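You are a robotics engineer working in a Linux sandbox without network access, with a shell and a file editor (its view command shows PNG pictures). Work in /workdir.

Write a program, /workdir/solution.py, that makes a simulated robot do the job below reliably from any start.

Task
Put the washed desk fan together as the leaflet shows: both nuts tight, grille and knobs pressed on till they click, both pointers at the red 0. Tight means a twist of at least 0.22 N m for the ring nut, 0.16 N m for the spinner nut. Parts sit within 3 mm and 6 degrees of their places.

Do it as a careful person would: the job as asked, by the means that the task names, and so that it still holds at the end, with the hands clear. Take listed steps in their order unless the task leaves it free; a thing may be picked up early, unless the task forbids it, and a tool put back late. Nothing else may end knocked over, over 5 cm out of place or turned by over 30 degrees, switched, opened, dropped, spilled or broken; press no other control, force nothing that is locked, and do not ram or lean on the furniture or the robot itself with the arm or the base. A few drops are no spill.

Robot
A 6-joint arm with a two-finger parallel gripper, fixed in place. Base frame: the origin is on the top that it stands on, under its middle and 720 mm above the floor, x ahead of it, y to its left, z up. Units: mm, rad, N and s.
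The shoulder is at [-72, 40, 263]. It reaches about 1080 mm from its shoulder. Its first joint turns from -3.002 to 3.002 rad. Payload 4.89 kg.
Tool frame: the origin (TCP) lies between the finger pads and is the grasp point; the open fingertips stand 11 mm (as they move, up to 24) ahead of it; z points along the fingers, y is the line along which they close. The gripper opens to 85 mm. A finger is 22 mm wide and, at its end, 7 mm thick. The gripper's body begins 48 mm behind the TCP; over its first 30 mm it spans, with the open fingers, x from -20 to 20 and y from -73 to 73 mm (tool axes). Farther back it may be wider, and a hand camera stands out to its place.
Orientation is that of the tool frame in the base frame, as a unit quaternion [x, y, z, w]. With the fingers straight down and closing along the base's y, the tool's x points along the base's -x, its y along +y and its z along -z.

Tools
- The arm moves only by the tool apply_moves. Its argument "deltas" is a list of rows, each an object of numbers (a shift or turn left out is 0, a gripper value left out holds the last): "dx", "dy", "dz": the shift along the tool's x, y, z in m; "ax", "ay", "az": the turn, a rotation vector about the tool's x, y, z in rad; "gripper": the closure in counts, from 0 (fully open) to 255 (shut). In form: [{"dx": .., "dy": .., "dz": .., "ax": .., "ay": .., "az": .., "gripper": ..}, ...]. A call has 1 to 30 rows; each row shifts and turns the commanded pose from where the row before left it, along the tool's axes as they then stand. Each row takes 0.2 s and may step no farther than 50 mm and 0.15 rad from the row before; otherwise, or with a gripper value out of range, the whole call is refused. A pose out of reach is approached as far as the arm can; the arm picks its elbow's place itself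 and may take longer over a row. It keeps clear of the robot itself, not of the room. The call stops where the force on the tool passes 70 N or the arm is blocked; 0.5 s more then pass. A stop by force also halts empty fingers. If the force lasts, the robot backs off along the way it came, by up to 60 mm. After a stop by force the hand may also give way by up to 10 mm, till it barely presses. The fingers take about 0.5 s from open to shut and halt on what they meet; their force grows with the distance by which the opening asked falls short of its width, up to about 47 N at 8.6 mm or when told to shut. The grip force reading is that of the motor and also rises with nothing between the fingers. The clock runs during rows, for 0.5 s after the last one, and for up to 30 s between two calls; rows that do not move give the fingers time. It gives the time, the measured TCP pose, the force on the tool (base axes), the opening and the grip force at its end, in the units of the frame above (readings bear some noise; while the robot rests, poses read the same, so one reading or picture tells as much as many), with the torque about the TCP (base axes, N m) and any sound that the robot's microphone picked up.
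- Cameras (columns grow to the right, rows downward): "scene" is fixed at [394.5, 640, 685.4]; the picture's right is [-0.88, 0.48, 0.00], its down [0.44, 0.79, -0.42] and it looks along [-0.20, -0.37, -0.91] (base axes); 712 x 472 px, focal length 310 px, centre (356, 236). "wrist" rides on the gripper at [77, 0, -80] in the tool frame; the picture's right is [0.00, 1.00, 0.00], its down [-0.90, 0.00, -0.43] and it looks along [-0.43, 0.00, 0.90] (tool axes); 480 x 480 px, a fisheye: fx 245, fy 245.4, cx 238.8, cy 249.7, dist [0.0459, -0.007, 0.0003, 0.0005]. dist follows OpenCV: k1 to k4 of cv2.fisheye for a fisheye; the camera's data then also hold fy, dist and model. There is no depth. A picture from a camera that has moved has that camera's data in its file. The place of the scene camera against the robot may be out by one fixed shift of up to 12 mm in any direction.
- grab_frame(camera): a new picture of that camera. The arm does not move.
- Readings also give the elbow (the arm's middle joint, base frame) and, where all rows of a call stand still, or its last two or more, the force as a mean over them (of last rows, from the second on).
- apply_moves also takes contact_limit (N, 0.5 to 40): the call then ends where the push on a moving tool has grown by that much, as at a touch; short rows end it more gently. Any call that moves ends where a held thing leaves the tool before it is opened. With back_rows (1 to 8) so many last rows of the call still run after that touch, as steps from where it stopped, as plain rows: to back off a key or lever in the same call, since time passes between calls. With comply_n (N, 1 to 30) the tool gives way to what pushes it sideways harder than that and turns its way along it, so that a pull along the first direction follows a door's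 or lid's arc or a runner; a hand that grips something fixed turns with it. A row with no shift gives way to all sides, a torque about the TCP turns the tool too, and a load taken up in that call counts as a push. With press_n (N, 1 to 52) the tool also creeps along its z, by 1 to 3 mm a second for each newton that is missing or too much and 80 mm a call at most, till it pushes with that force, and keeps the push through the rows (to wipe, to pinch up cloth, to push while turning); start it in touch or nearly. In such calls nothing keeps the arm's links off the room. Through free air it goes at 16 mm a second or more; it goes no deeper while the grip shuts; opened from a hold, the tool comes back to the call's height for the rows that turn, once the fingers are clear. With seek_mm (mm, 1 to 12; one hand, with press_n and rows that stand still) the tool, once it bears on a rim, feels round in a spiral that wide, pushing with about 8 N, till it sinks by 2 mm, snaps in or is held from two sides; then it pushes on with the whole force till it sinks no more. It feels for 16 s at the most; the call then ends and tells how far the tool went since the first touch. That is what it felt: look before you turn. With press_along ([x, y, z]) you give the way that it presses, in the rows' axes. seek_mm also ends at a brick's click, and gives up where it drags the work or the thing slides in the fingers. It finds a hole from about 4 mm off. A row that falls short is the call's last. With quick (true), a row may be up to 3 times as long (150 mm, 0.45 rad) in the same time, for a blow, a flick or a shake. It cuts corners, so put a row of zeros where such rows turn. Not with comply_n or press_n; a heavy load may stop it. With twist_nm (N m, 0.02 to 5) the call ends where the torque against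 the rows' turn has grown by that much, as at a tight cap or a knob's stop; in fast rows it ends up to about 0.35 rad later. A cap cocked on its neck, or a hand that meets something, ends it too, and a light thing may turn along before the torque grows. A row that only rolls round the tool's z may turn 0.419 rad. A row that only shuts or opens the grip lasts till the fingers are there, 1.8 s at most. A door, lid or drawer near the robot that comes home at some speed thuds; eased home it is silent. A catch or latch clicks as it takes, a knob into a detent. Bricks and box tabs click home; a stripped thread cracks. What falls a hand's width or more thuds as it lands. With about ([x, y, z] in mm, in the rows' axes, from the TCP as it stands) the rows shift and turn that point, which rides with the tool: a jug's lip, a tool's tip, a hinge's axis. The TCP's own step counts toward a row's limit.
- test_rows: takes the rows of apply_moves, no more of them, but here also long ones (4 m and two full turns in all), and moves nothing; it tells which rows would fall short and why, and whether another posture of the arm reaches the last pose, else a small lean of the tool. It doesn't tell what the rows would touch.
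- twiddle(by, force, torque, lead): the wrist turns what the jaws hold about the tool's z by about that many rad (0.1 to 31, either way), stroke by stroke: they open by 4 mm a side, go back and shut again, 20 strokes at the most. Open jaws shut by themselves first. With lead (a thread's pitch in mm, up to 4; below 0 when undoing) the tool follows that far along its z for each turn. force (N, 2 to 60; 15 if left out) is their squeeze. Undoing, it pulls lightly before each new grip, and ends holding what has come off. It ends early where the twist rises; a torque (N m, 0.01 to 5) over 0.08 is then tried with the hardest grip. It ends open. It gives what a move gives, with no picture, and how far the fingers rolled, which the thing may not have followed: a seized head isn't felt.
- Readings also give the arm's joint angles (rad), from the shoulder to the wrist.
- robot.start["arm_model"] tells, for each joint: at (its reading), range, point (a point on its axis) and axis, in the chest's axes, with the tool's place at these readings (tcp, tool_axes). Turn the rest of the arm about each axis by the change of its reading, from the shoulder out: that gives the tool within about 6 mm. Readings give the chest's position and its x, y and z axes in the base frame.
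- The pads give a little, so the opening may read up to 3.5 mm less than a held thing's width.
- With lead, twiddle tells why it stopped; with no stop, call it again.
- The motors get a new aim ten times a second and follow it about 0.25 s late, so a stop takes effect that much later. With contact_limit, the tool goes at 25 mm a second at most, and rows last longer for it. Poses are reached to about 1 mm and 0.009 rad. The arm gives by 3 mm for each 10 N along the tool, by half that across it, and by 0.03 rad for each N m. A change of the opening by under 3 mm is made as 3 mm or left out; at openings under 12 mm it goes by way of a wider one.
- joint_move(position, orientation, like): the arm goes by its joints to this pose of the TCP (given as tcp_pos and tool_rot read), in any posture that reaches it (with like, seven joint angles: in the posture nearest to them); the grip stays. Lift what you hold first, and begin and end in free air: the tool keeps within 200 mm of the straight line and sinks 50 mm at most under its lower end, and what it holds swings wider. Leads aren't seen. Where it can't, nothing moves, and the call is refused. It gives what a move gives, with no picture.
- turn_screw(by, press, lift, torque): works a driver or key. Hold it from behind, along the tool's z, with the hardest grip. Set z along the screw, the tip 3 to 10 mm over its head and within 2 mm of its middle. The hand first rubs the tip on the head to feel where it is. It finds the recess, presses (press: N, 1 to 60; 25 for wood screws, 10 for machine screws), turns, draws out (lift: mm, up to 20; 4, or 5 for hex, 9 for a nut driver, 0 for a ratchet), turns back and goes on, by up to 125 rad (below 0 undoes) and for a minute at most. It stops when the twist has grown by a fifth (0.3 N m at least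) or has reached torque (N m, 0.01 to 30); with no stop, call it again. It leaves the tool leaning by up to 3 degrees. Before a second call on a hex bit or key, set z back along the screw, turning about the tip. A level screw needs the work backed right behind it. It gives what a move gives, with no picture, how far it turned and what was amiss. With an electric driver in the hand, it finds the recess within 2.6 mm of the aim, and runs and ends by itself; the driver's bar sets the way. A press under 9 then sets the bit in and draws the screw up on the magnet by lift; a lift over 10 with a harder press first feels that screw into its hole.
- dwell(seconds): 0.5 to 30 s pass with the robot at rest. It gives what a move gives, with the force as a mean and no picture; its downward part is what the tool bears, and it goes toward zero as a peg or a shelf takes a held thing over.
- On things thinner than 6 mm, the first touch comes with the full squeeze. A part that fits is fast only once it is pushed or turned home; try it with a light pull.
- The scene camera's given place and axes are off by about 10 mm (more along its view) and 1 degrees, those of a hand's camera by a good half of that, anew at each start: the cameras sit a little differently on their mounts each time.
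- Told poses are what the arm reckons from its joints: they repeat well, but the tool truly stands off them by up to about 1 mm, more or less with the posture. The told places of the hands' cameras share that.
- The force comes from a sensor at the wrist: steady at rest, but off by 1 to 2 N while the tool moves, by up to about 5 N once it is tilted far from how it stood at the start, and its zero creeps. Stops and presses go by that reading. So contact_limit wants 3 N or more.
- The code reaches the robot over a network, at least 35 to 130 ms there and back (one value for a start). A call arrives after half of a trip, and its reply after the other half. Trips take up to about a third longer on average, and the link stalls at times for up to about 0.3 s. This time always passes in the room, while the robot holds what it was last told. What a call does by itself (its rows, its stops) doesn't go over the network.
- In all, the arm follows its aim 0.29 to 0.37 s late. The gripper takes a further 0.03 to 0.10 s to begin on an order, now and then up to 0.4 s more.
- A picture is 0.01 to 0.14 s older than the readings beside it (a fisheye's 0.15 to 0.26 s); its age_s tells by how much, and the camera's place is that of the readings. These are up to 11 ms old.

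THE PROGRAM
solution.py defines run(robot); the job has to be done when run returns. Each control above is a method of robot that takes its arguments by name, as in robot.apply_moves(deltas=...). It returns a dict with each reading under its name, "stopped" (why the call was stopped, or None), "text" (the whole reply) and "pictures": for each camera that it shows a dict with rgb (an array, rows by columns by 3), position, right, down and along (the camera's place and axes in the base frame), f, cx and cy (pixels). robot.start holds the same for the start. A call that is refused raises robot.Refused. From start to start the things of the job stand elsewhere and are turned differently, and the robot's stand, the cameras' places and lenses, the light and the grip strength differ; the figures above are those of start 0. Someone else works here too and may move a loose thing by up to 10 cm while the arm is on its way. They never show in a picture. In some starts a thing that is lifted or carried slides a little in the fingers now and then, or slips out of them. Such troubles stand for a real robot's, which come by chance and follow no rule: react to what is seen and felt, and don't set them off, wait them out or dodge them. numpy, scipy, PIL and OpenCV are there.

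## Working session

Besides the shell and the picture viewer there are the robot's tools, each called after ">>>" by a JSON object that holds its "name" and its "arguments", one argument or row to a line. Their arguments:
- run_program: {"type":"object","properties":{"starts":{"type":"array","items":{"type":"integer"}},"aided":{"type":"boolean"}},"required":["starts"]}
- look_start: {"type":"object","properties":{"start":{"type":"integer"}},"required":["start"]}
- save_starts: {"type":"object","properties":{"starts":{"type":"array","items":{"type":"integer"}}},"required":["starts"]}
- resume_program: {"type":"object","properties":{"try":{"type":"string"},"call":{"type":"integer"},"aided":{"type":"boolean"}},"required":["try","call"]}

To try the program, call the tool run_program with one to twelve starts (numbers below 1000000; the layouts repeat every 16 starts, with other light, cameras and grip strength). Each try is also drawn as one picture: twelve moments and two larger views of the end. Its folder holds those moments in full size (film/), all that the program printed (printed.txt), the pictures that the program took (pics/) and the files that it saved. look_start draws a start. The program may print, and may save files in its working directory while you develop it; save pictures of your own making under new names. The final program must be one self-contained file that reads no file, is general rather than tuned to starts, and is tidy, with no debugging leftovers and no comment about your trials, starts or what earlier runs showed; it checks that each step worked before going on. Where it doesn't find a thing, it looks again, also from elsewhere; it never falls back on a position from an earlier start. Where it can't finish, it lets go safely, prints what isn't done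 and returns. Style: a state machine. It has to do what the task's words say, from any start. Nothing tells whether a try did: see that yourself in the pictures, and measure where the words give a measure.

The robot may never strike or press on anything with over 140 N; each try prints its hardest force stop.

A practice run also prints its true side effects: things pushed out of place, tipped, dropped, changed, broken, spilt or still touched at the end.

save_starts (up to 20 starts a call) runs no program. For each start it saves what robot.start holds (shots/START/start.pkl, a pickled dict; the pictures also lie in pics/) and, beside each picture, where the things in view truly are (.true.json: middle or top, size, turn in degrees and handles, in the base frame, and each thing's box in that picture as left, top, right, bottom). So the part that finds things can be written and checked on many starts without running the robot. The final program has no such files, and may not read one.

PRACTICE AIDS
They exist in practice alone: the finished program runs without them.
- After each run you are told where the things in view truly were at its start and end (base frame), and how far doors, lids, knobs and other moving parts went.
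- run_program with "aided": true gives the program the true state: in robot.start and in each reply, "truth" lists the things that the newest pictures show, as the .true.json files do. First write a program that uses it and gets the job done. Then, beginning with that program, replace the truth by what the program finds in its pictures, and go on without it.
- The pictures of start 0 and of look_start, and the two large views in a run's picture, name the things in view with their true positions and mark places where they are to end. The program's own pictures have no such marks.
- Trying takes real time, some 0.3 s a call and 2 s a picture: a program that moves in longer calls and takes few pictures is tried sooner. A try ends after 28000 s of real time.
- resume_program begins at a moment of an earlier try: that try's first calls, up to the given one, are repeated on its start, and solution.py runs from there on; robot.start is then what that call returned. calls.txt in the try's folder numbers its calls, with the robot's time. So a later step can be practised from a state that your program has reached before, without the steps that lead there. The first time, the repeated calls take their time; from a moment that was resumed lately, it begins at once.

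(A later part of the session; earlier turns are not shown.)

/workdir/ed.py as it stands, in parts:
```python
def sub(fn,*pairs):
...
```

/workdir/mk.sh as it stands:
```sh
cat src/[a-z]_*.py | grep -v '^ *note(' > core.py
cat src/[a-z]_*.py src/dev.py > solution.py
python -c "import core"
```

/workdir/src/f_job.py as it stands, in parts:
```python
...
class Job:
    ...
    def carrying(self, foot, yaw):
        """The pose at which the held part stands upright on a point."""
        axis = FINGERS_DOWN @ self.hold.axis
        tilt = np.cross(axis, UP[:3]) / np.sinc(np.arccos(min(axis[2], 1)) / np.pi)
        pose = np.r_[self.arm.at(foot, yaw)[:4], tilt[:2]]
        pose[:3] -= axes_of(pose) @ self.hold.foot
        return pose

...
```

```bash
cd /workdir && cat src/f_job.py
```

```text
# ---------------------------------------------------------------- the job

ORDER = (KNOB, KNOB, GUARD, RING, ROTOR, SPINNER, GRILLE)
TRAY_FLOOR = 4.0
CARRY_HEIGHT = 52.0   # clears all loose parts but the grille
SHAFT_TOP = 178.0
TRIES = 7             # for each part
YAWS = np.radians(np.arange(0, 360, 10))
LOOKOUTS = np.array([[200.0, 353, 370], [460, 323, 390], [740, 323, 370]])
CLOSER_LOOKOUTS = np.array([[x, y, 320.0] for y, xs in ((440, range(860, 0, -160)), (220, range(220, 900, 160)))
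                            for x in xs])


@dataclass
class Hold:
    """How a part sits in the fingers: its foot and its axis in the tool frame."""
    foot: np.ndarray
    axis: np.ndarray
    pointer: float   # a knob's pointer, from the tool's yaw


class Job:
    """The state machine: each state is a method that returns the next one."""

    def __init__(self, robot):
        self.robot, self.arm = robot, Arm(robot)
        self.mount, self.white = np.zeros(6), None
        self.base = None
        self.surveys = []
        self.loose = {kind: [] for kind in (GRILLE, GUARD, ROTOR, RING, SPINNER, KNOB)}
        self.step = self.troubles = 0
        self.foot = self.overhead = None   # the part that is due, and the view down on it
        self.home = None                   # the foot and the yaw of its last grasp off the fan
        self.hold = None
        self.placed = False

    def run(self):
        state = self.survey
        while state:
            try:
                note('STATE', state.__name__, self.step)
                state = state()
            except (Trouble, self.robot.Refused) as trouble:
                print(f"{state.__name__}: {trouble}")
                self.troubles += 1
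                state = self.recover if self.troubles < TRIES + 3 else None
        left = [kind.name for kind in ORDER[self.step:]]
        print("Not done: " + ", ".join(left) if left else "The fan is put together.")

    # ------------------------------------------------------------ states

    def survey(self):
        """Looks over the table till the fan and the part that is due have been seen."""
        self.surveys, fan_seen = [], False
        if self.white is not None:
            self.loose[self.kind] = []
        for count, eye in enumerate([*LOOKOUTS, *CLOSER_LOOKOUTS], 1):
            view = self.look_from(eye, np.pi / 2, floor=225)
            self.surveys.append(view)
            fan_seen = fan_seen or self.spot_fan(view, 300)
            if self.white is not None:
                self.spot_parts(view)
            if count >= len(LOOKOUTS) and fan_seen:
                return self.calibrate if self.white is None else self.find
        raise Trouble("the fan's base is nowhere to be seen")

    def calibrate(self):
        """Finds how the hand camera truly sits, from views of the base's scales."""
        self.arm.grip(70)
        stations = [(0, 45, 0, 190), (0, 45, 0, 85), (90, -90, 20, 160), (90, 10, 35, 85), (90, 110, 20, 160),
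                    (165, -25, 0, 85), (165, -25, 0, 190)]
        views = []
        for bearing, x, y, height in stations:
            self.go(self.arm.at(on_base(self.base, [x, y], height), self.base[2] + np.radians(bearing)))
            views.append(self.look())
        self.mount, self.base = calibrate(views + self.surveys[:3], self.base)
        panels = [view.plan(on_base(self.base, [0, 0], PANEL_TOP), 20, 1)[0] for view in views]
        self.white = np.median(panels, axis=(0, 1, 2))
        note('cal', self.mount * [1, 1, 1, 1e3, 1e3, 1e3], self.base, self.white, self.target(0))
        for view in self.surveys[:3]:
            view.white = self.white
            self.spot_parts(view)
        note({k.name: v for k, v in self.loose.items()})
        return self.find

    def find(self):
        """Looks straight down on the part that is due."""
        kind = self.kind
        guesses = [foot + UP[:3] * (kind.height + 170) for foot in self.loose[kind]]
        for eye in [*guesses, *CLOSER_LOOKOUTS]:
            for _ in range(3):
                self.overhead = self.look_from(eye)
                feet = self.spot_parts(self.overhead)
                if not feet:
                    break
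                self.foot = min(feet, key=lambda foot: distance(foot, eye))
                above = self.foot + UP[:3] * (kind.height + 170)
                if np.linalg.norm(above - eye) < 20:
                    return self.pick
                eye = above
        raise Trouble(f"the {kind.name} is nowhere to be seen")

    def pick(self):
        """Makes sure that the part is still there, grips it and lifts it."""
        kind, arm = self.kind, self.arm
        opening = max(kind.width + 11, 24)
        arm.grip(opening)
        yaw, lean = self.choose_grasp()[[3, 5]]
        above = UP * (kind.height - kind.tips + 14)
        self.go(self.grasp(yaw, lean) + above)
        view = self.look()
        if fit_edges([view], kind.edges, self.nearest_spot(view, self.foot))[2] < 0.4:
            raise Trouble(f"the {kind.name} is no longer where it was")
        self.foot, _, share = fit_edges([self.overhead, view], kind.edges, self.foot, (20, 0.001))
        note('foot', self.foot, share, yaw, lean, truth(kind, self.foot))
        if share < 0.45:
            raise Trouble(f"two views of the {kind.name} disagree")
        grasp = self.grasp(yaw, lean)
        arm.ease_down(grasp + above - UP * 10)
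        if arm.feel(grasp, step=2):
            arm.rise(1.5)
            if arm.pose[2] - grasp[2] > kind.height - kind.tips - 3:
                raise Trouble(f"the fingers don't get down beside the {kind.name}")
        arm.grip(0)
        if not self.holding():
            raise Trouble(f"the fingers missed the {kind.name}")
        axes = axes_of(arm.pose)
        pointer = pointer_of(self.overhead, self.foot) if kind is KNOB else None
        self.hold = Hold((self.foot - arm.pose[:3]) @ axes, axes[2], (pointer or 0) - yaw)
        if self.foot[2] < PANEL_TOP / 2 or self.home is None:
            self.home = self.foot, yaw
        self.loose[kind] = [foot for foot in self.loose[kind] if distance(foot, self.foot) > kind.radius]
        note('gripped', arm.pose - grasp, arm.width, self.hold.foot)
        if arm.feel(arm.aim + UP * 14, force=12, step=3):
            raise Trouble(f"the {kind.name} is caught on something")
        return self.place

    def place(self):
        """Carries the part to its place on the fan, lowers it and lets go."""
        kind, arm = self.kind, self.arm
        if kind is KNOB:
            self.look_at_place()
        clear = 14 + (kind.entry if kind is KNOB else SHAFT_TOP + 7 * (kind is GRILLE))
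        yaw = self.choose_yaw(clear)
        for nudge in [np.zeros(3), np.zeros(3), *1.5 * heading(np.arange(4) * np.pi / 2)]:
            self.line_up(clear, yaw, watch_fan=kind is not KNOB)
            pose = self.line_up(kind.entry + 7, yaw, watch_fan=False) + np.r_[nudge, 0, 0, 0]
            arm.clicked = False
            if self.lower(pose):
                self.let_go()
                return self.fasten
            arm.rise(kind.entry + 9 - self.held_foot()[2])
        raise Trouble(f"the {kind.name} doesn't go on")

    def fasten(self):
        """Checks that the part is on its place, and presses or screws it home."""
        kind, self.placed = self.kind, True
        if self.seen_in_place(self.look_at_place()) is None:
            raise Trouble(f"the {kind.name} isn't on its place")
        if kind is KNOB:
            self.set_pointer()
            self.press_home()
            self.set_pointer()
        elif kind is GRILLE:
            self.press_home()
        elif kind.torque:
            self.screw_home()
        self.step, self.troubles, self.placed, self.home = self.step + 1, 0, False, None
        return self.find if self.step < len(ORDER) else self.withdraw

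    def recover(self):
        """Puts back what is held, and goes on from what a new look shows."""
        arm = self.arm
        if self.hold and self.holding():
            self.put_back()
        self.let_go()
        if self.troubles >= TRIES or self.step == len(ORDER):
            return self.withdraw
        if self.white is not None:
            view = self.look_from(self.place_lookout())
            if self.kind is not GRILLE:
                self.spot_fan(view, 150)
            if self.seen_in_place(view) is not None:
                return self.fasten
        self.placed = False
        return self.survey

    def withdraw(self):
        self.arm.rise(40)
        self.arm.grip(85)
        return None

    # ------------------------------------------------------------ what is where

    @property
    def kind(self):
        return ORDER[self.step]

    def fitted(self, kind):
        return kind in ORDER[:self.step]

    def target(self, height):
        """The point at a height over the place of the part that is due."""
        return on_base(self.base, STEMS[self.step] if self.kind is KNOB else SHAFT, height)

    def obstacles(self, but=None):
        """The fan and the loose parts as x, y, top and radius, without the part at a place."""
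        if self.base is None:
            return []
        fan = [((0, 30), PANEL_TOP, 100), (SHAFT, PANEL_TOP, 115), *((stem, 47, 14) for stem in STEMS),
               (SHAFT, 112, 40), (SHAFT + [38, 0], 112, 22), (SHAFT - [38, 0], 112, 22), (SHAFT, SHAFT_TOP, 16)]
        fan += [(SHAFT, kind.seat + kind.height, kind.radius) for kind in ORDER[2:self.step + self.placed]]
        things = [(*on_base(self.base, spot, top), radius) for spot, top, radius in fan]
        for kind, feet in self.loose.items():
            tiers = [(45, 91), (62, 70), (72, 22)] if kind is GRILLE else [(kind.height, kind.radius)]
            things += [(*foot + UP[:3] * top, radius) for foot in feet for top, radius in tiers
                       if but is None or distance(foot, but) > 12]
        return things

    def look(self):
        picture = self.robot.grab_frame(camera="wrist")["pictures"]["wrist"]
        return View(picture, self.arm.pose, self.arm.width, self.mount, self.white)

    def look_from(self, eye, yaw=None, floor=CARRY_HEIGHT):
        """Takes a picture with the camera as near to a point as it gets."""
        arm = self.arm
        radius, bearing = arm.polar(eye)
        easier = np.sign(600 - radius) * heading(bearing)
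        yaw = arm.aim[3] if yaw is None else yaw
        options = []
        for shift in (0, 30, 60, 100, 140, 200):
            for other in YAWS[::3]:
                pose = arm.at(eye + shift * easier + CAMERA[0] * heading(other) + CAMERA[2] * UP[:3], other)
                options.append((shift + 3 * abs(pose[3] - yaw), pose))
        self.go(self.best(options, self.obstacles(), 12), floor)
        return self.look()

    def place_lookout(self):
        if self.kind is KNOB:
            return on_base(self.base, [45, 5], 215)
        return on_base(self.base, [45, 10], 330) if self.kind is GUARD else self.target(self.kind.seat + 215)

    def look_at_place(self):
        view = self.look_from(self.place_lookout())
        if self.kind is not GRILLE and not self.spot_fan(view, 150):
            raise Trouble("the fan is no longer where it was")
        return view

    def spot_fan(self, view, reach):
        """Updates the fan's place from its scales or, once that is on, from its guard."""
        if not self.fitted(GUARD):
            base = search_base(view, self.base)
            self.base = self.base if base is None else base
            return base is not None
        rim, shaft = GUARD.edges[:2], on_base(self.base, SHAFT, GUARD.seat)
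        foot, _, share = fit_edges([view], rim, shaft)
        for spot in round_spots(view, rim, shaft, reach)[:1] if share < 0.6 else []:
            other, _, other_share = fit_edges([view], rim, spot)
            if other_share > share + 0.15:
                foot, share = other, other_share
        note('   rim', foot - shaft, share)
        if share > 0.3:
            self.base = self.base + np.r_[(foot - shaft)[:2], 0]
        return share > 0.3

    def spot_parts(self, view):
        """Updates the loose parts' places from a view; gives those of the kind that is due."""
        found = {}
        for kind, known in self.loose.items():
            if kind not in ORDER[self.step:]:
                self.loose[kind] = []
                continue
            taken = [(foot, other.radius) for other, feet in self.loose.items() for foot in feet
                     if other.radius > 2 * kind.radius and other is not ROTOR]
            taken += [(stem, 10) for stem in on_base(self.base, STEMS[:self.step], 0)]
            for level in (TRAY_FLOOR, PANEL_TOP, kind.rest) if kind is self.kind else (TRAY_FLOOR,):
                feet = find_parts(view, kind, np.r_[view.eye[:2], level], 0.72 * view.eye[2])
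                found[kind] = [foot for foot in feet if all(distance(foot, spot) > radius for spot, radius in taken)]
                if found[kind]:
                    break
            unseen = [old for old in known if all(distance(old, foot) > 25 for foot in found[kind])]
            self.loose[kind] = (found[kind] + unseen)[:ORDER[self.step:].count(kind)]
        return found[self.kind]

    def nearest_spot(self, view, foot):
        """Where the part that is due shows best, close to where it is expected."""
        return (round_spots(view, self.kind.edges, foot, 9) or [foot])[0]

    def seen_in_place(self, view):
        """The foot of the part that is due, if a view shows it on its place."""
        place = self.target(self.kind.rest)
        feet = find_parts(view, self.kind, place, 10)
        note('in place', feet, place, truth(self.kind, place))
        return next((foot for foot in feet if distance(foot, place) < 3.5), None)

    # ------------------------------------------------------------ moving and gripping

    def best(self, options, obstacles, margin, lifts=(0,)):
        """The cheapest of some poses that is clear of all things, and in reach at each lift."""
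        hand = np.array(hand_shape(self.arm.width))
        for _, pose in sorted(options, key=lambda option: option[0]):
            if (clearance(pose, hand, obstacles, margin=margin) > 0
                    and self.arm.reaches(*(pose + UP * lift for lift in lifts))):
                return pose
        raise Trouble("the hand can't get there")

    def go(self, pose, floor=CARRY_HEIGHT):
        load = [(*self.hold.foot, self.kind.radius)] if self.hold else []
        self.arm.travel(pose, self.obstacles(), floor, load)

    def grasp(self, yaw, lean, foot=None):
        """The pose that grips the part that is due: the guard by its rim, the others round their middle."""
        kind = self.kind
        spot = (self.foot if foot is None else foot) + UP[:3] * (kind.tips + 5 + 9 * abs(np.sin(lean)))
        pose = self.arm.at(spot + 85 * (kind is GUARD) * heading(yaw + np.pi / 2), yaw, lean)
        pose[:3] -= (tip_reach(kind.width) - 5) * axes_of(pose)[:, 2]
        return pose

    def choose_grasp(self):
        kind, yaws, costs = self.kind, YAWS, np.zeros(len(YAWS))
        if kind is ROTOR:
            yaws = blade_of(self.overhead, self.foot)
            if yaws is None:
                raise Trouble("the rotor's blades don't show")
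            yaws = yaws + np.radians(np.arange(5, 360, 60))
        elif kind is GUARD:
            costs = -3 * heading(yaws + np.radians(130))[:, 1]
        elif kind is not GRILLE:
            costs = 100 * clutter(self.overhead, kind, self.foot, yaws)
            note('clutter', costs[:18].round())
        if kind is KNOB:
            costs += 2 * np.maximum(np.abs(wrap((pointer_of(self.overhead, self.foot) or 0) - yaws)) - 1.6, 0)
        poses = [(cost + 40 * abs(lean), self.grasp(yaw, lean)) for yaw, cost in zip(yaws, costs)
                 for lean in np.linspace(-0.6, 0.6, 13)]
        options = [(cost + 0.3 * abs(pose[3] - self.arm.swing(pose)), pose) for cost, pose in poses]
        return self.best(options, self.obstacles(but=self.foot), 1, lifts=(CARRY_HEIGHT, 0))

    def holding(self):
        return max(self.kind.width - 5, 0.9) < self.arm.width < self.kind.width + 5

    def held_foot(self):
        return self.arm.pose[:3] + axes_of(self.arm.pose) @ self.hold.foot

    def carrying(self, foot, yaw):
        """The pose at which the held part stands upright on a point."""
        axis = FINGERS_DOWN @ self.hold.axis
        tilt = np.cross(axis, UP[:3]) / np.sinc(np.arccos(min(axis[2], 1)) / np.pi)
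        pose = np.r_[self.arm.at(foot, yaw)[:4], tilt[:2]]
        pose[:3] -= axes_of(pose) @ self.hold.foot
        return pose

    def check_hold(self, view):
        """Measures how the part now sits in the fingers."""
        kind, axes = self.kind, axes_of(view.pose)
        slack = (5, 0.1) if kind in (GUARD, GRILLE) else (0.5, 0.001)
        spots = [self.held_foot(), self.nearest_spot(view, self.held_foot())]
        foot, tilt, share = max((fit_edges([view], kind.edges, spot, slack) for spot in spots), key=lambda fit: fit[2])
        note('hold', foot, (foot - spots[0]) @ axes, tilt, share, 'target', self.target(0)[:2], truth(kind, foot))
        if share < 0.3:
            raise Trouble(f"the {kind.name} has shifted in the fingers")
        self.hold.foot = (foot - view.pose[:3]) @ axes
        self.hold.axis = turn([*tilt, 0])[:, 2] @ axes

    def choose_yaw(self, height):
        """The tool's yaw for placing: a knob's pointer toward 0, the scales in view beside the guard."""
        kind, foot = self.kind, self.target(self.kind.rest)
        wish = {KNOB: self.base[2] + np.pi / 2 - self.hold.pointer,
                GUARD: self.base[2] + np.radians(160)}.get(kind, self.arm.swing(foot))
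        options = [(abs(wrap(change)), self.carrying(foot, wish + change)) for change in YAWS]
        obstacles = [thing for thing in self.obstacles() if distance(thing, foot) > 1]
        return self.best(options, obstacles, 1, lifts=(height - kind.rest, 0))[3]

    def line_up(self, height, yaw, watch_fan):
        """Brings the held part over its place by sight; gives the pose that does so."""
        pose = self.carrying(self.target(height), yaw)
        for _ in range(3):
            if distance(pose, self.arm.aim) > 8:
                self.go(pose)
            else:
                self.arm.move(pose, step=10)
            view = self.look()
            if watch_fan and not self.spot_fan(view, 130):
                raise Trouble("the fan is no longer where it was")
            self.check_hold(view)
            pose = self.carrying(self.target(height), yaw)
            if np.linalg.norm((pose - view.pose) * [1, 1, 0, 0, 50, 50]) < 2.5:
                break
        return pose

    def lower(self, pose):
        """Lowers the held part from a pose over its place; tells whether it went on."""
        kind, arm = self.kind, self.arm
        arm.ease_down(pose - UP * 4, drop=4)
        arm.feel(pose - UP * (kind.entry + 10 - kind.rest), force=3)
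        note('touch', self.held_foot(), arm.last['contact_force'])
        for aid in ({"comply_n": 2}, {"seek_mm": 4}):
            if self.held_foot()[2] > kind.rest + 3.5 and kind is not GUARD:
                arm.press(7, **aid)
                note(aid, self.held_foot(), arm.last['contact_force'])
        return self.held_foot()[2] < kind.rest + 3.5

    def let_go(self):
        arm = self.arm
        arm.grip(max(arm.width + 12, 24))
        self.hold = None
        arm.rise(25)

    def put_back(self):
        """Sets the held part down where it came from."""
        arm, hold = self.arm, self.hold
        down = self.carrying(hold.home, hold.home_yaw)
        if distance(arm.pose, down) > 5:
            self.go(down + UP * 25)
        arm.feel(down - UP * 10, step=2)

    # ------------------------------------------------------------ fastening

    def over_place(self, height, turned=0.0):
        """An upright grasp of the part on its place, from which the hand can turn by an angle."""
        foot = self.target(height)
        wish = self.base[2] + np.pi / 2 - turned / 2 if self.kind is KNOB else self.arm.swing(foot)
        obstacles = [thing for thing in self.obstacles() if distance(thing, foot) > 1]
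        options = [(abs(wrap(change)), self.grasp(wish + change, 0, foot)) for change in YAWS]
        return self.best([option for option in options if self.arm.easy(option[1] + SPIN * turned)], obstacles, 1)

    def set_pointer(self):
        """Turns the knob till its pointer is seen at the red 0."""
        arm = self.arm
        for _ in range(6):
            view = self.look_from(self.target(175))
            foot = self.seen_in_place(view)
            pointer = None if foot is None else pointer_of(view, foot)
            if pointer is None:
                raise Trouble("the knob isn't on its stem")
            error = wrap(self.base[2] + np.pi / 2 - pointer)
            note('pointer error', np.degrees(error), 'base yaw', np.degrees(self.base[2]))
            if abs(error) < np.radians(3 if arm.clicked else 2):
                return
            error = np.clip(error, -1.5, 1.5)
            grasp = self.over_place(KNOB.rest + 1, error)
            arm.grip(KNOB.width + 11)
            self.reach_down(grasp, 20)
            arm.grip(KNOB.width - 5)
            arm.move(arm.aim + SPIN * error)
            self.let_go()
        raise Trouble("the knob's pointer doesn't stay at 0")

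    def reach_down(self, pose, last):
        """Goes to a pose from above, feeling its way at the last; tells whether it touched."""
        self.go(pose + UP * (last + 6))
        self.arm.ease_down(pose + UP * last)
        return self.arm.feel(pose, step=2)

    def touch_top(self):
        """Sets the fingertips on the part; gives how far it stands above its seat."""
        kind, arm = self.kind, self.arm
        arm.grip(33 if kind is RING else 0)
        pose = self.over_place(kind.rest)
        pose[2] = kind.seat + kind.height + tip_reach(arm.width)
        if not self.reach_down(pose - UP * 6, kind.rest - kind.seat + 11):
            raise Trouble(f"the {kind.name} isn't on its place")
        note('top', arm.pose - pose)
        return arm.pose[2] - pose[2]

    def press_home(self):
        """Presses on the part with shut fingers, harder and harder till it clicks."""
        arm = self.arm
        if self.touch_top() > 5:
            raise Trouble(f"the {self.kind.name} stands too high to be pressed")
        for force in (15, 25, 34, 42, 48, 52):
            arm.press(force, comply_n=4)
            note('press', force, arm.pose, arm.last['contact_force'], arm.clicked)
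            if arm.clicked:
                break
        arm.rise(15)
        if not arm.clicked:
            raise Trouble(f"the {self.kind.name} didn't click")

    def screw_home(self):
        """Runs the nut down its thread and tightens it."""
        kind, arm = self.kind, self.arm
        height = kind.seat + np.clip(self.touch_top(), 0, kind.rest - kind.seat)
        arm.rise(5)
        arm.grip(kind.width + 11)
        self.reach_down(self.over_place(height + 1), 16)
        for _ in range(7):
            snug = arm.screw(4 * np.pi, kind.torque + 0.065)
            note('screw', arm.pose, arm.last['stopped'], arm.last.get('fingers rolled'))
            if self.spot_fan(self.look(), 15):
                arm.move(np.r_[self.target(arm.aim[2]), arm.aim[3], 0, 0])
            note('   shaft', self.target(0), truth(kind, self.target(0)), truth(None, self.target(0)))
            if snug and self.tighten():
                break
        else:
            raise Trouble(f"the {kind.name} doesn't get tight")
        arm.rise(20)
        self.look_at_place()
        note('   shaft', self.target(0), truth(kind, self.target(0)), truth(None, self.target(0)))
        if self.touch_top() > 2.5:
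            raise Trouble(f"the {kind.name} jams before it is home")
        arm.rise(10)

    def tighten(self):
        """Turns the nut on a little at a time; tells whether it bears the twist asked.

        Torque readings chatter under a hard grip, so all of several have to show it.
        The fan's starting to turn along on the table, which takes more twist, shows it too.
        """
        kind, arm = self.kind, self.arm
        zero, sightings, tight = arm.twists(2).mean(), [], False
        arm.grip(0)
        while len(sightings) < 12 and not tight:
            if sightings:
                arm.send([{"az": 0.013}] * 4)
            view = self.look()
            self.spot_fan(view, 15)
            sightings.append((view, self.target(GUARD.seat)))
            note('twist', arm.last['moment'][2] - zero, len(sightings) > 1 and np.degrees(guard_turn(*sightings[-2:])), truth(kind, view.pose), truth(None, view.pose))
            tight = len(sightings) > 1 and (guard_turn(*sightings[-2:]) < -0.023
                                            or arm.twists(6).min() - zero > kind.torque + 0.02)
        arm.grip(kind.width + 11)
        arm.aim = arm.pose
        return tight


def run(robot):
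    Job(robot).run()
```

```bash
cd /workdir && cat src/d_base.py src/e_parts.py src/dev.py; cat rep.py; cat ed.py; cat lg.sh; cat ds.py; ls runs | tail -12
```

```text
# ---------------------------------------------------------------- the fan's base

# The base's own frame lies midway between the stems, with y toward the motor.
PANEL_TOP = 28.0
STEMS = np.array([[-42.0, 0], [42.0, 0]])
SHAFT = np.array([0.0, 120])
SCALE = np.array([[0, 21.3], [14.96, 14.55], [20.92, -0.46], [15.37, -15.46]])
DIGITS = np.concatenate([stem + SCALE for stem in STEMS])   # the middles of their ink


def on_base(base, spots, height):
    """Where spots of the base lie; base is its x, y and yaw."""
    spots = np.asarray(spots, float)
    return (np.array([base[0], base[1], height]) + spots[..., :1] * heading(base[2])
            + spots[..., 1:] * heading(base[2] + np.pi / 2))


def ink(colours, grain):
    """How much darker than the paper round them thin strokes are, from 0 to 1, and that paper."""
    green = blur(colours[..., 1], 0.7) + 8
    paper = cv2.morphologyEx(green, cv2.MORPH_CLOSE, disc(4 / grain))
    return 1 - green / paper, paper


def search_base(view, expected):
    """The base's place, from the pattern of its print anywhere in a view, or None."""
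    base = None if expected is None else track_base(view, expected)
    if base is not None:
        return base
    grain, half = 1.5, 50
    colours, clear, places = view.plan(np.r_[view.eye[:2], PANEL_TOP], view.eye[2], grain)
    marks, paper = ink(colours, grain)
    marks = blur(marks * clear * (paper > 0.6 * cv2.dilate(paper, disc(15 / grain))), 1.2)
    marks += 0.01 * (np.indices(marks.shape).sum(0) % 2)   # keeps blank areas from matching
    words = [stem + [x, -26.5] for stem in STEMS for x in np.linspace(-14, 14, 6)]
    matches = []
    for yaw in np.arange(-np.pi, np.pi, np.radians(3)):
        pattern = np.zeros((2 * half + 1,) * 2, np.float32)
        for x, y, _ in on_base([0, 0, yaw], [*DIGITS, *words], 0) / grain + half:
            pattern[round(y), round(x)] = 1
        _, score, _, (column, row) = cv2.minMaxLoc(cv2.matchTemplate(marks, blur(pattern, 2), cv2.TM_CCOEFF_NORMED))
        matches.append((score, *places[row + half, column + half, :2], yaw))
    for _, *guess in sorted(matches, reverse=True)[:12]:
        base = track_base(view, np.array(guess))
        if base is not None:
            return base
    return None


def read_digits(view, base):
    """The indices and the pixels of the digits that show near their expected places."""
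    grain, found = 0.3, {}
    for index, digit in enumerate(on_base(base, DIGITS, PANEL_TOP)):
        colours, clear, places = view.plan(digit, 12, grain, base[2])
        (marks, paper), middle = ink(colours, grain), digit
        bright = paper > 0.55 * np.percentile(paper, 80)
        for _ in range(5):
            offset = (places - middle) @ turn([0, 0, base[2]])
            spread = np.hypot(offset[..., 0] / 5.2, offset[..., 1] / 6.5)
            strokes = marks * bright * (spread < 1)
            weight = np.maximum(strokes - 0.3 * strokes.max(), 1e-9)
            middle = np.tensordot(weight, places, 2) / weight.sum()
        if (clear & bright)[spread < 0.7].all() and strokes.max() > 0.15 and distance(middle, digit) < 6:
            found[index] = view.project(middle)
    return list(found), np.array(list(found.values()))


def digit_errors(view, base, digits, height=PANEL_TOP):
    indices, pixels = digits
    return (view.project(on_base(base, DIGITS[indices], height)) - pixels).ravel()


def track_base(view, base):
    """The base's place refined from a guess, or None if its digits aren't there."""
    for _ in range(2):
        digits = read_digits(view, base)
        if len(digits[0]) < 6:
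            return None
        base = least_squares(lambda guess: digit_errors(view, guess, digits), base, loss="soft_l1", f_scale=0.2).x
    loose = least_squares(lambda guess: digit_errors(view, guess, digits, guess[3]), np.r_[base, PANEL_TOP])
    return base if np.sqrt(np.mean(loose.fun ** 2)) < 0.5 else None


def calibrate(views, base):
    """The camera's mount and the base's place that fit all views; each round reads more of them."""
    state = np.r_[np.zeros(6), base]
    for _ in range(3):
        guesses = [search_base(view, state[6:]) for view in views]
        seen = [(view, read_digits(view, guess)) for view, guess in zip(views, guesses) if guess is not None]

        def errors(state):
            for view in views:
                view.set_mount(state[:6])
            return np.concatenate([state[:6] * [0.02, 0.02, 0.01, 10, 10, 10]]
                                  + [digit_errors(view, state[6:], digits) for view, digits in seen])

        state = least_squares(errors, state, loss="soft_l1", f_scale=0.4, x_scale="jac").x
        error = np.sqrt(np.mean(errors(state) ** 2))
        note('   views', len(seen), error)
    if len(seen) < len(views) - 3 or error > 0.6:
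        raise Trouble("the views of the base's scales don't agree")
    return state[:6], state[6:]


# ---------------------------------------------------------------- the parts

@dataclass(frozen=True)
class Kind:
    """A kind of part. Its own heights count from its foot, those of its place from the table."""
    name: str
    radius: float
    height: float
    edges: tuple        # its round edges: radius, height
    face: tuple         # a circle on its top that shows its colour: radius, height
    shade: tuple        # the least and the most brightness there, white being 1
    width: float        # between the fingers
    tips: float         # the height of the fingertips on it
    entry: float        # where its foot begins to need guiding
    rest: float         # where its foot rests before it is fastened
    seat: float         # where its foot ends
    tint: tuple = (1, 1, 1)
    torque: float = 0.0   # at which a nut is tight, in N m


KNOB = Kind("knob", 14, 19, edges=((13.2, 17.7), (13.7, 0)), face=(9, 18), shade=(0, 0.8),
            width=28, tips=5, entry=40, rest=29, seat=28)
GUARD = Kind("rear guard", 87, 36, edges=((87, 36), (83, 36), (37.1, 3), (16.3, 3)), face=(31, 3), shade=(0.4, 2),
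             width=2.5, tips=25, entry=130, rest=111.5, seat=111.5)
RING = Kind("ring nut", 24, 16, edges=((16.2, 15.5), (21.8, 15.2)), face=(19, 15.5), shade=(0.15, 1.1),
            width=46, tips=4, entry=130, rest=122, seat=115, tint=(0.98, 1, 1.04), torque=0.22)
ROTOR = Kind("rotor", 73, 32, edges=((18, 31.8), (4.1, 31.8)), face=(11, 32), shade=(0, 0.9),
             width=34.5, tips=22, entry=178, rest=136, seat=136)
SPINNER = Kind("spinner nut", 15, 17, edges=((13.8, 10.8), (13.8, 0)), face=(7, 15), shade=(0.1, 1),
               width=28, tips=3.5, entry=178, rest=176, seat=168, tint=(1.65, 1, 0.52), torque=0.16)
GRILLE = Kind("front grille", 91, 72, edges=((90.9, 37.5), (20.8, 68.3)), face=(12, 71), shade=(0, 0.9),
              width=41, tips=60, entry=148, rest=141, seat=140)


def edge_field(colours, clear):
    """Each cell's edge direction as a doubled angle, with a size from 0 (flat) to 1."""
    shades = np.sqrt(blur(colours, 0.8))
    slope = cv2.Sobel(shades, -1, 1, 0) + 1j * cv2.Sobel(shades, -1, 0, 1)
    power = (np.abs(slope) ** 2).sum(-1)
    return (slope ** 2).sum(-1) / (power + 6 * np.percentile(power[clear], 30) + 0.1) * clear


def round_spots(view, edges, centre, reach):
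    """The feet near a centre where most of these round edges show, the best first."""
    grain = max(view.eye[2] - centre[2], 100) / 300
    score = 0
    for radius, height in (edge for edge in edges if edge[1]):
        border = int(radius / grain) + 3
        colours, clear, places = view.plan(centre + UP[:3] * height, (int(reach / grain) + border) * grain, grain)
        if not clear.any():
            return []
        edge, inner = edge_field(colours, clear), np.s_[border:-border, border:-border]
        y, x = np.mgrid[-border:border + 1, -border:border + 1]
        ring = np.exp(-(np.hypot(x, y) - radius / grain) ** 2)
        wanted = ring * np.exp(2j * np.arctan2(y, x)) / ring.sum()
        score = score + sum(cv2.filter2D(part(edge), -1, part(wanted)) for part in (np.real, np.imag))[inner]
    peaks = score == ndimage.maximum_filter(score, int(12 / grain))
    return [np.r_[spot[:2], centre[2]] for spot in places[inner][peaks][np.argsort(-score[peaks])]]


def fit_edges(views, edges, foot, slack=(0.3, 0.001)):
    """A foot's place and tilt that fit round edges best, and the share of the edges that shows.

    slack tells how far the foot's height and tilt may be off.
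    """
    rings = [(radius, height, angle) for radius, height in edges
             for angle in np.linspace(0, 2 * np.pi, 24 + int(radius), endpoint=False)
             if height or heading(angle) @ (views[-1].eye - foot) > 2 * radius]
    radius, height, angle = np.array(rings).T

    def outline(state, ahead=0.0):
        points = radius[:, None] * heading(angle + ahead) + height[:, None] * UP[:3]
        return np.array([view.project(state[:3] + points @ turn([*state[3:], 0]).T) for view in views])

    state = start = np.r_[foot, 0, 0]
    for reach in (4, 2.5, 2.5):
        pixels = outline(state)
        normal = (outline(state, 0.01) - pixels)[..., ::-1] * [1, -1]
        normal /= np.linalg.norm(normal, axis=-1, keepdims=True)
        steps = np.arange(-reach - 0.7, reach + 0.75, 0.1)
        lines = pixels[:, :, None] + steps[:, None] * normal[:, :, None]
        colours, clear = map(np.array, zip(*(view.sample(line) for view, line in zip(views, lines))))
        shades = ndimage.gaussian_filter1d(np.sqrt(colours), 3, axis=2)
        contrast = np.linalg.norm(shades[:, :, 14:] - shades[:, :, :-14], axis=-1)
        shift, clear = steps[7:-7][contrast.argmax(-1)], clear.all(-1)
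        seen = clear & (contrast.max(-1) > 0.25) & (np.abs(shift) < reach - 0.05)

        def misses(state):
            return (((outline(state) - pixels) * normal).sum(-1) - shift)[seen]

        def errors(state):
            miss = misses(state)
            return np.r_[np.sign(miss) * np.sqrt(np.log1p((miss / 0.5) ** 2)),
                         2 * (state - start) / [20, 20, slack[0], slack[1], slack[1]]]

        state = least_squares(errors, state, x_scale=[1, 1, 1, 0.01, 0.01], max_nfev=25).x
    return state[:3], state[3:], np.sum(np.abs(misses(state)) < 0.9) / max(clear.sum(), 0.4 * clear.size)


def around(view, foot, radii, height):
    """The colours on circles round a foot, at each degree, and whether they are in clear view."""
    circles = np.array(radii)[:, None, None] * heading(np.radians(np.arange(360.0)))
    return view.sample(view.project(foot + UP[:3] * height + circles))


def fine_detail(colours, clear, degrees):
    """What is left of the colours on circles without changes slower than so many degrees."""
    shades = np.log(colours + 10)
    clear = ndimage.minimum_filter1d(clear, 3 * degrees, mode="wrap")
    return (shades - ndimage.gaussian_filter1d(shades, degrees, axis=1, mode="wrap")) * clear[..., None]


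def pointer_of(view, foot):
    """The direction of a knob's white pointer, or None if there is none."""
    colours, clear = around(view, foot, np.arange(7, 12.1, 0.5), KNOB.height)
    shade = ndimage.gaussian_filter1d((colours.min(-1) * clear).mean(0), 3, mode="wrap")
    ground, peak = np.median(shade), shade.argmax()
    offsets = np.arange(-30, 31)
    stripe = np.maximum(shade[(peak + offsets) % 360] - (ground + shade[peak]) / 2, 0)
    if shade[peak] < 1.6 * ground + 4 or stripe[0] or stripe[-1]:
        return None
    return np.radians(peak + stripe @ offsets / stripe.sum())


def blade_of(view, foot):
    """The direction of one of a rotor's three grey blades, or None if there are none."""
    colours, clear = around(view, foot, np.arange(36, 61, 4), ROTOR.height / 2)
    if clear.mean() < 0.4:
        return None
    paint = np.ptp(colours / view.white, axis=-1) + 0.2 * (colours / view.white).max(-1)
    grey = (paint[clear].mean() - paint) * clear
    wave = np.mean(grey * np.exp(3j * np.radians(np.arange(360))))
    return np.angle(wave) / 3 if abs(wave) > max(0.4 * grey.std(), 0.015) * clear.mean() else None


def lobe_of(view, foot):
    """The direction of one of a ring nut's twelve lobes, or None if there are none."""
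    colours, clear = around(view, foot, [21.7, 22.3, 22.9], RING.height - 0.5)
    waves = np.fft.rfft(fine_detail(colours, clear, 12).mean(0), axis=0)
    power = (np.abs(waves) ** 2).sum(-1)
    return -np.angle(waves[12, 0]) / 12 if power[11:14].sum() > 0.3 * power.sum() else None


def guard_turn(before, after):
    """How far the guard's 36 spokes turned between two sightings, each a view and its foot."""
    waves = [np.fft.rfft(fine_detail(*around(view, foot, np.arange(41.0, 62), 2.5), 4), axis=1)[:, 30:43]
             for view, foot in (before, after)]
    return np.angle(np.sum(waves[0] * waves[1].conj())) / 36


def looks_like(view, kind, foot):
    """Whether what stands at a place has the colour and the marks of a kind of part."""
    colours, clear = around(view, foot, [kind.face[0], kind.radius + 9], kind.face[1])
    colours = (colours + 4) / view.white
    shade = colours[..., 1]
    off_tint = np.linalg.norm(np.log(colours / shade[..., None] / kind.tint), axis=-1)
    alike = clear & (off_tint < (0.4 if kind is SPINNER else 0.17)) & (shade > kind.shade[0]) & (shade < kind.shade[1])
    if alike[0].sum() < max(0.65 * clear[0].sum(), 100):
        return False
    blends = np.linalg.norm(np.log(colours[1] / np.median(colours[0, alike[0]], 0)), axis=-1) < 0.25
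    if kind in (KNOB, SPINNER) and np.sum(alike[1] & blends) > 0.3 * clear[1].sum():
        return False
    mark = {KNOB: pointer_of, ROTOR: blade_of, RING: lobe_of}.get(kind)
    return mark is None or mark(view, foot) is not None


def find_parts(view, kind, centre, reach):
    """The feet of the parts of a kind that a view shows near a centre, the clearest first."""
    spots = round_spots(view, kind.edges, centre, reach)[:40 if kind is KNOB else 8]
    fits = [fit_edges([view], kind.edges, spot) for spot in spots if looks_like(view, kind, spot)]
    feet = []
    for foot, _, share in sorted(fits, key=lambda fit: -fit[2]):
        if share > (0.4 if kind.radius < 30 else 0.52) and all(distance(foot, other) > kind.radius for other in feet):
            feet.append(foot)
    return feet


def clutter(view, kind, foot, yaws):
    """How much of tray rims and other things lies where the fingers come down, for each yaw."""
    colours, _, places = view.plan(foot + UP[:3] * 8, kind.radius + 25, 0.6)
    slope = np.linalg.norm(np.gradient(np.log(blur(colours, 1.2) + 10), axis=(0, 1)), axis=(0, 3))
    costs = []
    for yaw in yaws:
        along, across = (np.abs((places - foot) @ heading(angle)) for angle in (yaw, yaw + np.pi / 2))
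        costs.append(np.percentile(slope[(along < 14) & (np.abs(across - kind.radius - 9) < 6)], 97))
    return np.array(costs) - min(costs)




import pickle, builtins, traceback
np.set_printoptions(suppress=True, linewidth=250, precision=2, legacy='1.25')
_S = dict(truth=[], data=[], calls=0, job=None)
def print(*a):
    a = [round(float(x), 2) if isinstance(x, (float, np.floating)) else x for x in a]
    with open('log.txt', 'a') as f: builtins.print(f"[{_S['calls']}|{len(_S['data'])-1}]", *a, file=f)
note = print
def truth(kind, near):
    T = [t for t in _S['truth'] if (kind.name if kind else 'fan base') in t['name']]
    if not T: return ''
    t = min(T, key=lambda t: distance(t['centre'], near)); c = np.r_[t['centre'][:2], t['foot_top_z'][0]]
    if kind is ROTOR: c += turn([0, 0, np.radians(t['yaw'])]) @ [-2.1, 4.5, 0]
    return f"T{c.round(1)} yaw {t['yaw']} tilt {t['tilt']}"
class Spy:
    def __init__(self, robot): self.r = robot; self.start = robot.start; self.Refused = robot.Refused
    def __getattr__(self, name):
        def call(**k):
            r = getattr(self.r, name)(**k); _S['calls'] += 1; job = _S['job']
            if name == 'grab_frame':
                _S['truth'] = [t for t in r.get('truth', []) if 'foot_top_z' in t]
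                _S['data'].append(dict(picture=r['pictures']['wrist'], pose=job.arm.pose, opening=job.arm.width, truth=_S['truth'], step=job.step, base=job.base, held=job.held_foot() if job.hold else None, tag=' '.join(f.name for f in traceback.extract_stack()[-6:-2])))
            elif r.get('heard'): print('HEARD', r['heard'])
            if r.get('stopped') and 'as much as was asked' not in r['stopped'] and name == 'apply_moves': print('STOP', r['stopped'][:110], r['tcp_pos'])
            return r
        return call
def run(robot):
    job = _S['job'] = Job(Spy(robot))
    try: job.run()
    except Exception: print(traceback.format_exc()); raise
    finally: pickle.dump((job.mount, job.white, _S['data']), open('data.pkl', 'wb'))
import sys,glob,re,os
n=sys.argv[1] if len(sys.argv)>1 else sorted(os.listdir('runs'))[-1][:3]
for f in sorted(glob.glob(f'runs/{n}_*/log.txt'),key=lambda f:int(re.findall(r'start(\d+)',f)[0])):
    L=open(f).read().split('\n'); out=[]; tw=[]; pe=[]
    for i,l in enumerate(L):
        b=re.sub(r'^\[.*?\] ','',l)
        if re.match(r'(survey|calibrate|find|pick|place|fasten|recover|withdraw):|Not done|Traceback|\w*Error',b) or (b.startswith('STOP') and 'it sank' not in b) or (b.startswith('HEARD') and b!='HEARD snap'): out.append(l[:170])
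        m=re.search(r'tilt (\d+)$',b)
        if b.startswith('hold') and m and int(m.group(1))>3: out.append(re.sub(' +',' ',l)[:170])
        if b.startswith('twist') and 'twist' not in L[i+1][:18]: tw.append(b[6:])
        if b.startswith('pointer error') and 'STATE' in L[i+1]: pe.append(b.split()[2])
    print(f.split('/')[1],L[-2][:50],'snaps',sum('HEARD snap' in l for l in L),'twist',*tw,'ptr',*pe,'seeks',sum('seek_mm' in l for l in L),'touches',sum('] touch' in l for l in L))
    for l in out[:int(sys.argv[2]) if len(sys.argv)>2 else 6]: print('     ',l)
def sub(fn,*pairs):
    s=open('src/'+fn).read()
    for a,b in zip(pairs[::2],pairs[1::2]):
        if isinstance(a,tuple):
            i=s.index(a[0]); j=s.index(a[1],i+1); s=s[:i]+b+s[j:]
        else:
            assert s.count(a)==1,(s.count(a),a); s=s.replace(a,b)
    open('src/'+fn,'w').write(s)
# usage: lg.sh run from_call to_call
awk -F'[][|]' -v a=$2 -v b=$3 '$2>=a && $2<=b' runs/$1/log.txt | sed 's/array//g' | tr -s ' ' | grep -v STATE | cut -c1-${4:-170}
import pickle,os,numpy as np,core
np.set_printoptions(suppress=True,linewidth=200,precision=2)
S=(2,3,5,9,11,12,14,26)
def get(s):
    m,d=pickle.load(open(f'runs/015_start{s}/data.pkl','rb'))
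    fn=f'runs/015_start{s}/cal.pkl'
    if not os.path.exists(fn):
        views=[core.View(x['picture'],x['pose'],x['opening'],np.zeros(6)) for x in d[:9]]
        pickle.dump(core.calibrate(views,core.search_base(views[0],None)),open(fn,'wb'))
    m,b,_=pickle.load(open(fn,'rb'))
    for x in d: x['view']=core.View(x['picture'],x['pose'],x['opening'],m)
    return m,b,d
def target(x):
    name=x['tag'].split(' ',1)[1]
    ts=[t for t in x['truth'] if t['name']==name]
    ref=x['view'].eye if x['tag'].startswith('over') else x['pose']
    return min(ts,key=lambda t:np.linalg.norm(np.array(t['centre'][:2])-ref[:2]))
import cv2
def over(v,edges,f,w,size=380,tilt=(0,0),gain=1.6):
    q=v.project(f+[0,0,edges[0][1]/2]); s=size/(2*w)
    M=np.array([[s,0,size/2-s*q[0]],[0,s,size/2-s*q[1]]])
    im=cv2.warpAffine(np.clip(v.rgb*gain,0,255).astype(np.uint8),M,(size,size),flags=cv2.INTER_CUBIC)
    for r,h in edges:
        a=np.linspace(0,2*np.pi,36 if r<40 else 90)
        for k in v.project(f+(r*core.heading(a)+[0,0,h])@core.turn([*tilt,0]).T)*s+M[:,2]: cv2.circle(im,(int(round(k[0])),int(round(k[1]))),1,(255,0,0),-1)
    return im
import util
def old(fn):
    p,d=util.load('runs/'+fn+'.pkl'); l=d['last']; j=l['joint angles']
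    pose=core.pose_of(l['tcp_pos'],core.Rotation.from_quat(l['tool_rot']).as_matrix(),j[0]-j[6])
    return core.View(p,pose,l['width'],np.load('m8.npy')),[t for t in d['truth'] if 'foot_top_z' in t]
def truebase(T):
    t=[t for t in T if 'fan base' in t['name']][0]; y=np.radians(t['yaw'])
    return np.r_[core.on_base([*t['centre'][:2],y],[0,-85.8],0)[:2],y]
def run(name):
    import glob
    m,w,d=pickle.load(open(sorted(glob.glob(f'runs/{name}/data.pkl'))[-1],'rb'))
    for x in d: x['view']=core.View(x['picture'],x['pose'],x['opening'],m,w)
    return d
def sheet(d,idx,n=4,k=1,fn='pics/v.png'):
    im=util.grid([d[i]['picture']['rgb'] for i in idx],n)
    util.save(cv2.resize(im,None,fx=k,fy=k,interpolation=cv2.INTER_AREA),fn)
016_start8
017_start8
018_start8
019_start8
020_start8
021_start8
022_start11
022_start14
022_start2
022_start3
022_start5
022_start9
```

```bash
cd /workdir && python - <<'E'
from ed import sub
sub('f_job.py','''        arm, hold = self.arm, self.hold
        down = self.carrying(hold.home, hold.home_yaw)
''','''        arm, down = self.arm, self.carrying(*self.home)
''')
s=open('rep.py').read()
s=s.replace("tw.append(b[6:])","tw.append('/'.join(b[6:].split()[:2]))")
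open('rep.py','w').write(s)
E
sh mk.sh
```

```text
(no output)
```

>>> {"name": "run_program", "arguments": {
  "starts": [3,9,0,1,4,6],
  "aided": true
}}

```text
start 3: the program ran to its end; ended at 929 s after 411 calls; force stops 0; side effects: none; picture: runs/023_start3/film.png
truly, at the start (base frame, mm): desk fan base middle [477.0, 268.0, 89.0], turned 176.0 degrees; rear guard middle [813.0, 180.0, 23.0], turned -164.0 degrees; three-winged rotor middle [258.0, 400.0, 20.0], turned -158.0 degrees; pointer knob middle [859.0, 408.0, 14.0], turned 177.0 degrees; pointer knob middle [667.0, 402.0, 14.0], turned 145.0 degrees; ring nut middle [647.0, 284.0, 12.0], turned 108.0 degrees; spinner nut middle [57.0, 434.0, 13.0], turned 158.0 degrees; front grille middle [147.0, 242.0, 40.0], turned -178.0 degrees; teal parts tray middle [194.0, 309.0, 7.0], turned -178.0 degrees
truly, at the end (base frame, mm): desk fan base middle [470.0, 265.0, 89.0], turned 172.0 degrees; rear guard middle [466.0, 232.0, 130.0], turned -155.0 degrees; three-winged rotor middle [465.0, 237.0, 152.0], turned 171.0 degrees; pointer knob middle [524.0, 345.0, 38.0], turned 172.0 degrees; pointer knob middle [441.0, 357.0, 38.0], turned 170.0 degrees; ring nut middle [466.0, 232.0, 123.0], turned 160.0 degrees; front grille middle [466.0, 232.0, 176.0], turned 154.0 degrees; desk fan leaflet middle [424.0, -51.0, 133.0], turned 176.0 degrees; teal parts tray middle [194.0, 309.0, 7.0], turned -178.0 degrees; blue parts tray middle [751.0, 273.0, 7.0], turned -177.0 degrees

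start 9: the program ran to its end; ended at 941 s after 383 calls; force stops 0; side effects: none; picture: runs/023_start9/film.png
truly, at the start (base frame, mm): desk fan base middle [466.0, 286.0, 89.0], turned 6.0 degrees; rear guard middle [760.0, 236.0, 22.0], turned -2.0 degrees; three-winged rotor middle [249.0, 427.0, 20.0], turned -158.0 degrees; pointer knob middle [919.0, 396.0, 10.0], turned -144.0 degrees; pointer knob middle [767.0, 454.0, 14.0], turned -177.0 degrees; ring nut middle [643.0, 438.0, 12.0], turned -140.0 degrees; spinner nut middle [71.0, 456.0, 13.0], turned -11.0 degrees; front grille middle [138.0, 270.0, 40.0], turned -178.0 degrees; teal parts tray middle [186.0, 336.0, 7.0], turned -178.0 degrees
truly, at the end (base frame, mm): desk fan base middle [461.0, 288.0, 89.0], turned 7.0 degrees; rear guard middle [457.0, 322.0, 130.0], turned -161.0 degrees; three-winged rotor middle [455.0, 326.0, 152.0], turned -177.0 degrees; pointer knob middle [430.0, 197.0, 38.0], turned 7.0 degrees; ring nut middle [457.0, 321.0, 123.0], turned -165.0 degrees; front grille middle [457.0, 322.0, 176.0], turned 166.0 degrees; teal parts tray middle [186.0, 336.0, 7.0], turned -178.0 degrees; blue parts tray middle [744.0, 320.0, 7.0], turned 179.0 degrees; desk fan leaflet middle [530.0, -50.0, 133.0], turned -169.0 degrees

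start 0: the program ran to its end; ended at 950 s after 437 calls; force stops 0; side effects: none; picture: runs/023_start0/film.png
truly, at the start (base frame, mm): desk fan base middle [475.0, 361.0, 89.0], turned -180.0 degrees; rear guard middle [809.0, 251.0, 22.0], turned 22.0 degrees; three-winged rotor middle [266.0, 403.0, 20.0], turned -166.0 degrees; pointer knob middle [794.0, 396.0, 14.0], turned -177.0 degrees; pointer knob middle [728.0, 437.0, 14.0], turned 117.0 degrees; ring nut middle [657.0, 468.0, 12.0], turned -160.0 degrees; spinner nut middle [118.0, 391.0, 13.0], turned -171.0 degrees; front grille middle [133.0, 263.0, 40.0], turned 174.0 degrees; teal parts tray middle [190.0, 322.0, 7.0], turned 174.0 degrees
truly, at the end (base frame, mm): desk fan base middle [476.0, 357.0, 89.0], turned 171.0 degrees; rear guard middle [472.0, 324.0, 130.0], turned 28.0 degrees; three-winged rotor middle [469.0, 328.0, 152.0], turned -178.0 degrees; pointer knob middle [447.0, 449.0, 38.0], turned 171.0 degrees; pointer knob middle [530.0, 436.0, 38.0], turned 170.0 degrees; ring nut middle [471.0, 324.0, 123.0], turned 84.0 degrees; front grille middle [472.0, 324.0, 176.0], turned 142.0 degrees; blue parts tray middle [733.0, 337.0, 7.0], turned 180.0 degrees; teal parts tray middle [190.0, 322.0, 7.0], turned 174.0 degrees; desk fan leaflet middle [519.0, -51.0, 133.0], turned -167.0 degrees

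start 1: the program ran to its end; ended at 937 s after 397 calls; force stops 0; side effects: none; picture: runs/023_start1/film.png
truly, at the start (base frame, mm): desk fan base middle [479.0, 369.0, 89.0], turned -175.0 degrees; rear guard middle [697.0, 303.0, 22.0], turned -178.0 degrees; three-winged rotor middle [248.0, 423.0, 20.0], turned -164.0 degrees; pointer knob middle [834.0, 376.0, 14.0], turned 107.0 degrees; pointer knob middle [733.0, 463.0, 14.0], turned -144.0 degrees; ring nut middle [662.0, 469.0, 12.0], turned 5.0 degrees; spinner nut middle [110.0, 427.0, 13.0], turned -52.0 degrees; front grille middle [121.0, 277.0, 40.0], turned 176.0 degrees; teal parts tray middle [176.0, 339.0, 7.0], turned 176.0 degrees
truly, at the end (base frame, mm): desk fan base middle [475.0, 366.0, 89.0], turned 179.0 degrees; rear guard middle [474.0, 333.0, 130.0], turned -168.0 degrees; three-winged rotor middle [472.0, 337.0, 152.0], turned -177.0 degrees; pointer knob middle [435.0, 454.0, 38.0], turned 178.0 degrees; pointer knob middle [519.0, 451.0, 38.0], turned 177.0 degrees; ring nut middle [474.0, 333.0, 123.0], turned 46.0 degrees; spinner nut middle [474.0, 333.0, 177.0], turned -137.0 degrees; front grille middle [474.0, 333.0, 176.0], turned 150.0 degrees; blue parts tray middle [756.0, 351.0, 7.0], turned -178.0 degrees; teal parts tray middle [176.0, 339.0, 7.0], turned 176.0 degrees; desk fan leaflet middle [538.0, -30.0, 133.0], turned 166.0 degrees

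start 4: the program ran to its end; ended at 977 s after 384 calls; force stops 0; side effects: none; picture: runs/023_start4/film.png
truly, at the start (base frame, mm): desk fan base middle [453.0, 360.0, 89.0], turned 179.0 degrees; rear guard middle [798.0, 276.0, 22.0], turned 179.0 degrees; three-winged rotor middle [259.0, 420.0, 20.0], turned -161.0 degrees; pointer knob middle [898.0, 421.0, 14.0], turned 154.0 degrees; pointer knob middle [842.0, 438.0, 14.0], turned 64.0 degrees; ring nut middle [672.0, 370.0, 12.0], turned 173.0 degrees; spinner nut middle [64.0, 415.0, 13.0], turned 97.0 degrees; front grille middle [141.0, 268.0, 40.0], turned 179.0 degrees; teal parts tray middle [192.0, 332.0, 7.0], turned 179.0 degrees
truly, at the end (base frame, mm): desk fan base middle [452.0, 355.0, 89.0], turned 174.0 degrees; rear guard middle [449.0, 322.0, 130.0], turned -173.0 degrees; three-winged rotor middle [446.0, 326.0, 152.0], turned -178.0 degrees; pointer knob middle [502.0, 437.0, 38.0], turned 175.0 degrees; pointer knob middle [419.0, 446.0, 38.0], turned 176.0 degrees; ring nut middle [448.0, 322.0, 123.0], turned -123.0 degrees; front grille middle [449.0, 322.0, 176.0], turned 163.0 degrees; desk fan leaflet middle [566.0, 23.0, 133.0], turned 173.0 degrees; teal parts tray middle [192.0, 332.0, 7.0], turned 179.0 degrees; blue parts tray middle [759.0, 332.0, 7.0], turned 179.0 degrees

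start 6: the program ran to its end; ended at 1057 s after 433 calls; force stops 0; side effects: none; picture: runs/023_start6/film.png
truly, at the start (base frame, mm): desk fan base middle [470.0, 338.0, 89.0], turned -172.0 degrees; rear guard middle [810.0, 272.0, 22.0], turned -175.0 degrees; three-winged rotor middle [248.0, 437.0, 20.0], turned -158.0 degrees; pointer knob middle [834.0, 472.0, 14.0], turned 86.0 degrees; pointer knob middle [781.0, 437.0, 14.0], turned 25.0 degrees; ring nut middle [692.0, 396.0, 12.0], turned -83.0 degrees; spinner nut middle [74.0, 434.0, 13.0], turned -151.0 degrees; front grille middle [136.0, 280.0, 40.0], turned -178.0 degrees; teal parts tray middle [184.0, 346.0, 7.0], turned -178.0 degrees
truly, at the end (base frame, mm): desk fan base middle [468.0, 334.0, 89.0], turned -177.0 degrees; rear guard middle [469.0, 299.0, 130.0], turned -164.0 degrees; three-winged rotor middle [468.0, 305.0, 152.0], turned 179.0 degrees; pointer knob middle [422.0, 418.0, 38.0], turned -179.0 degrees; pointer knob middle [506.0, 422.0, 38.0], turned -178.0 degrees; ring nut middle [470.0, 300.0, 123.0], turned 165.0 degrees; front grille middle [469.0, 299.0, 176.0], turned 155.0 degrees; desk fan leaflet middle [462.0, -10.0, 133.0], turned -176.0 degrees; teal parts tray middle [184.0, 346.0, 7.0], turned -178.0 degrees; blue parts tray middle [765.0, 323.0, 7.0], turned -175.0 degrees
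```

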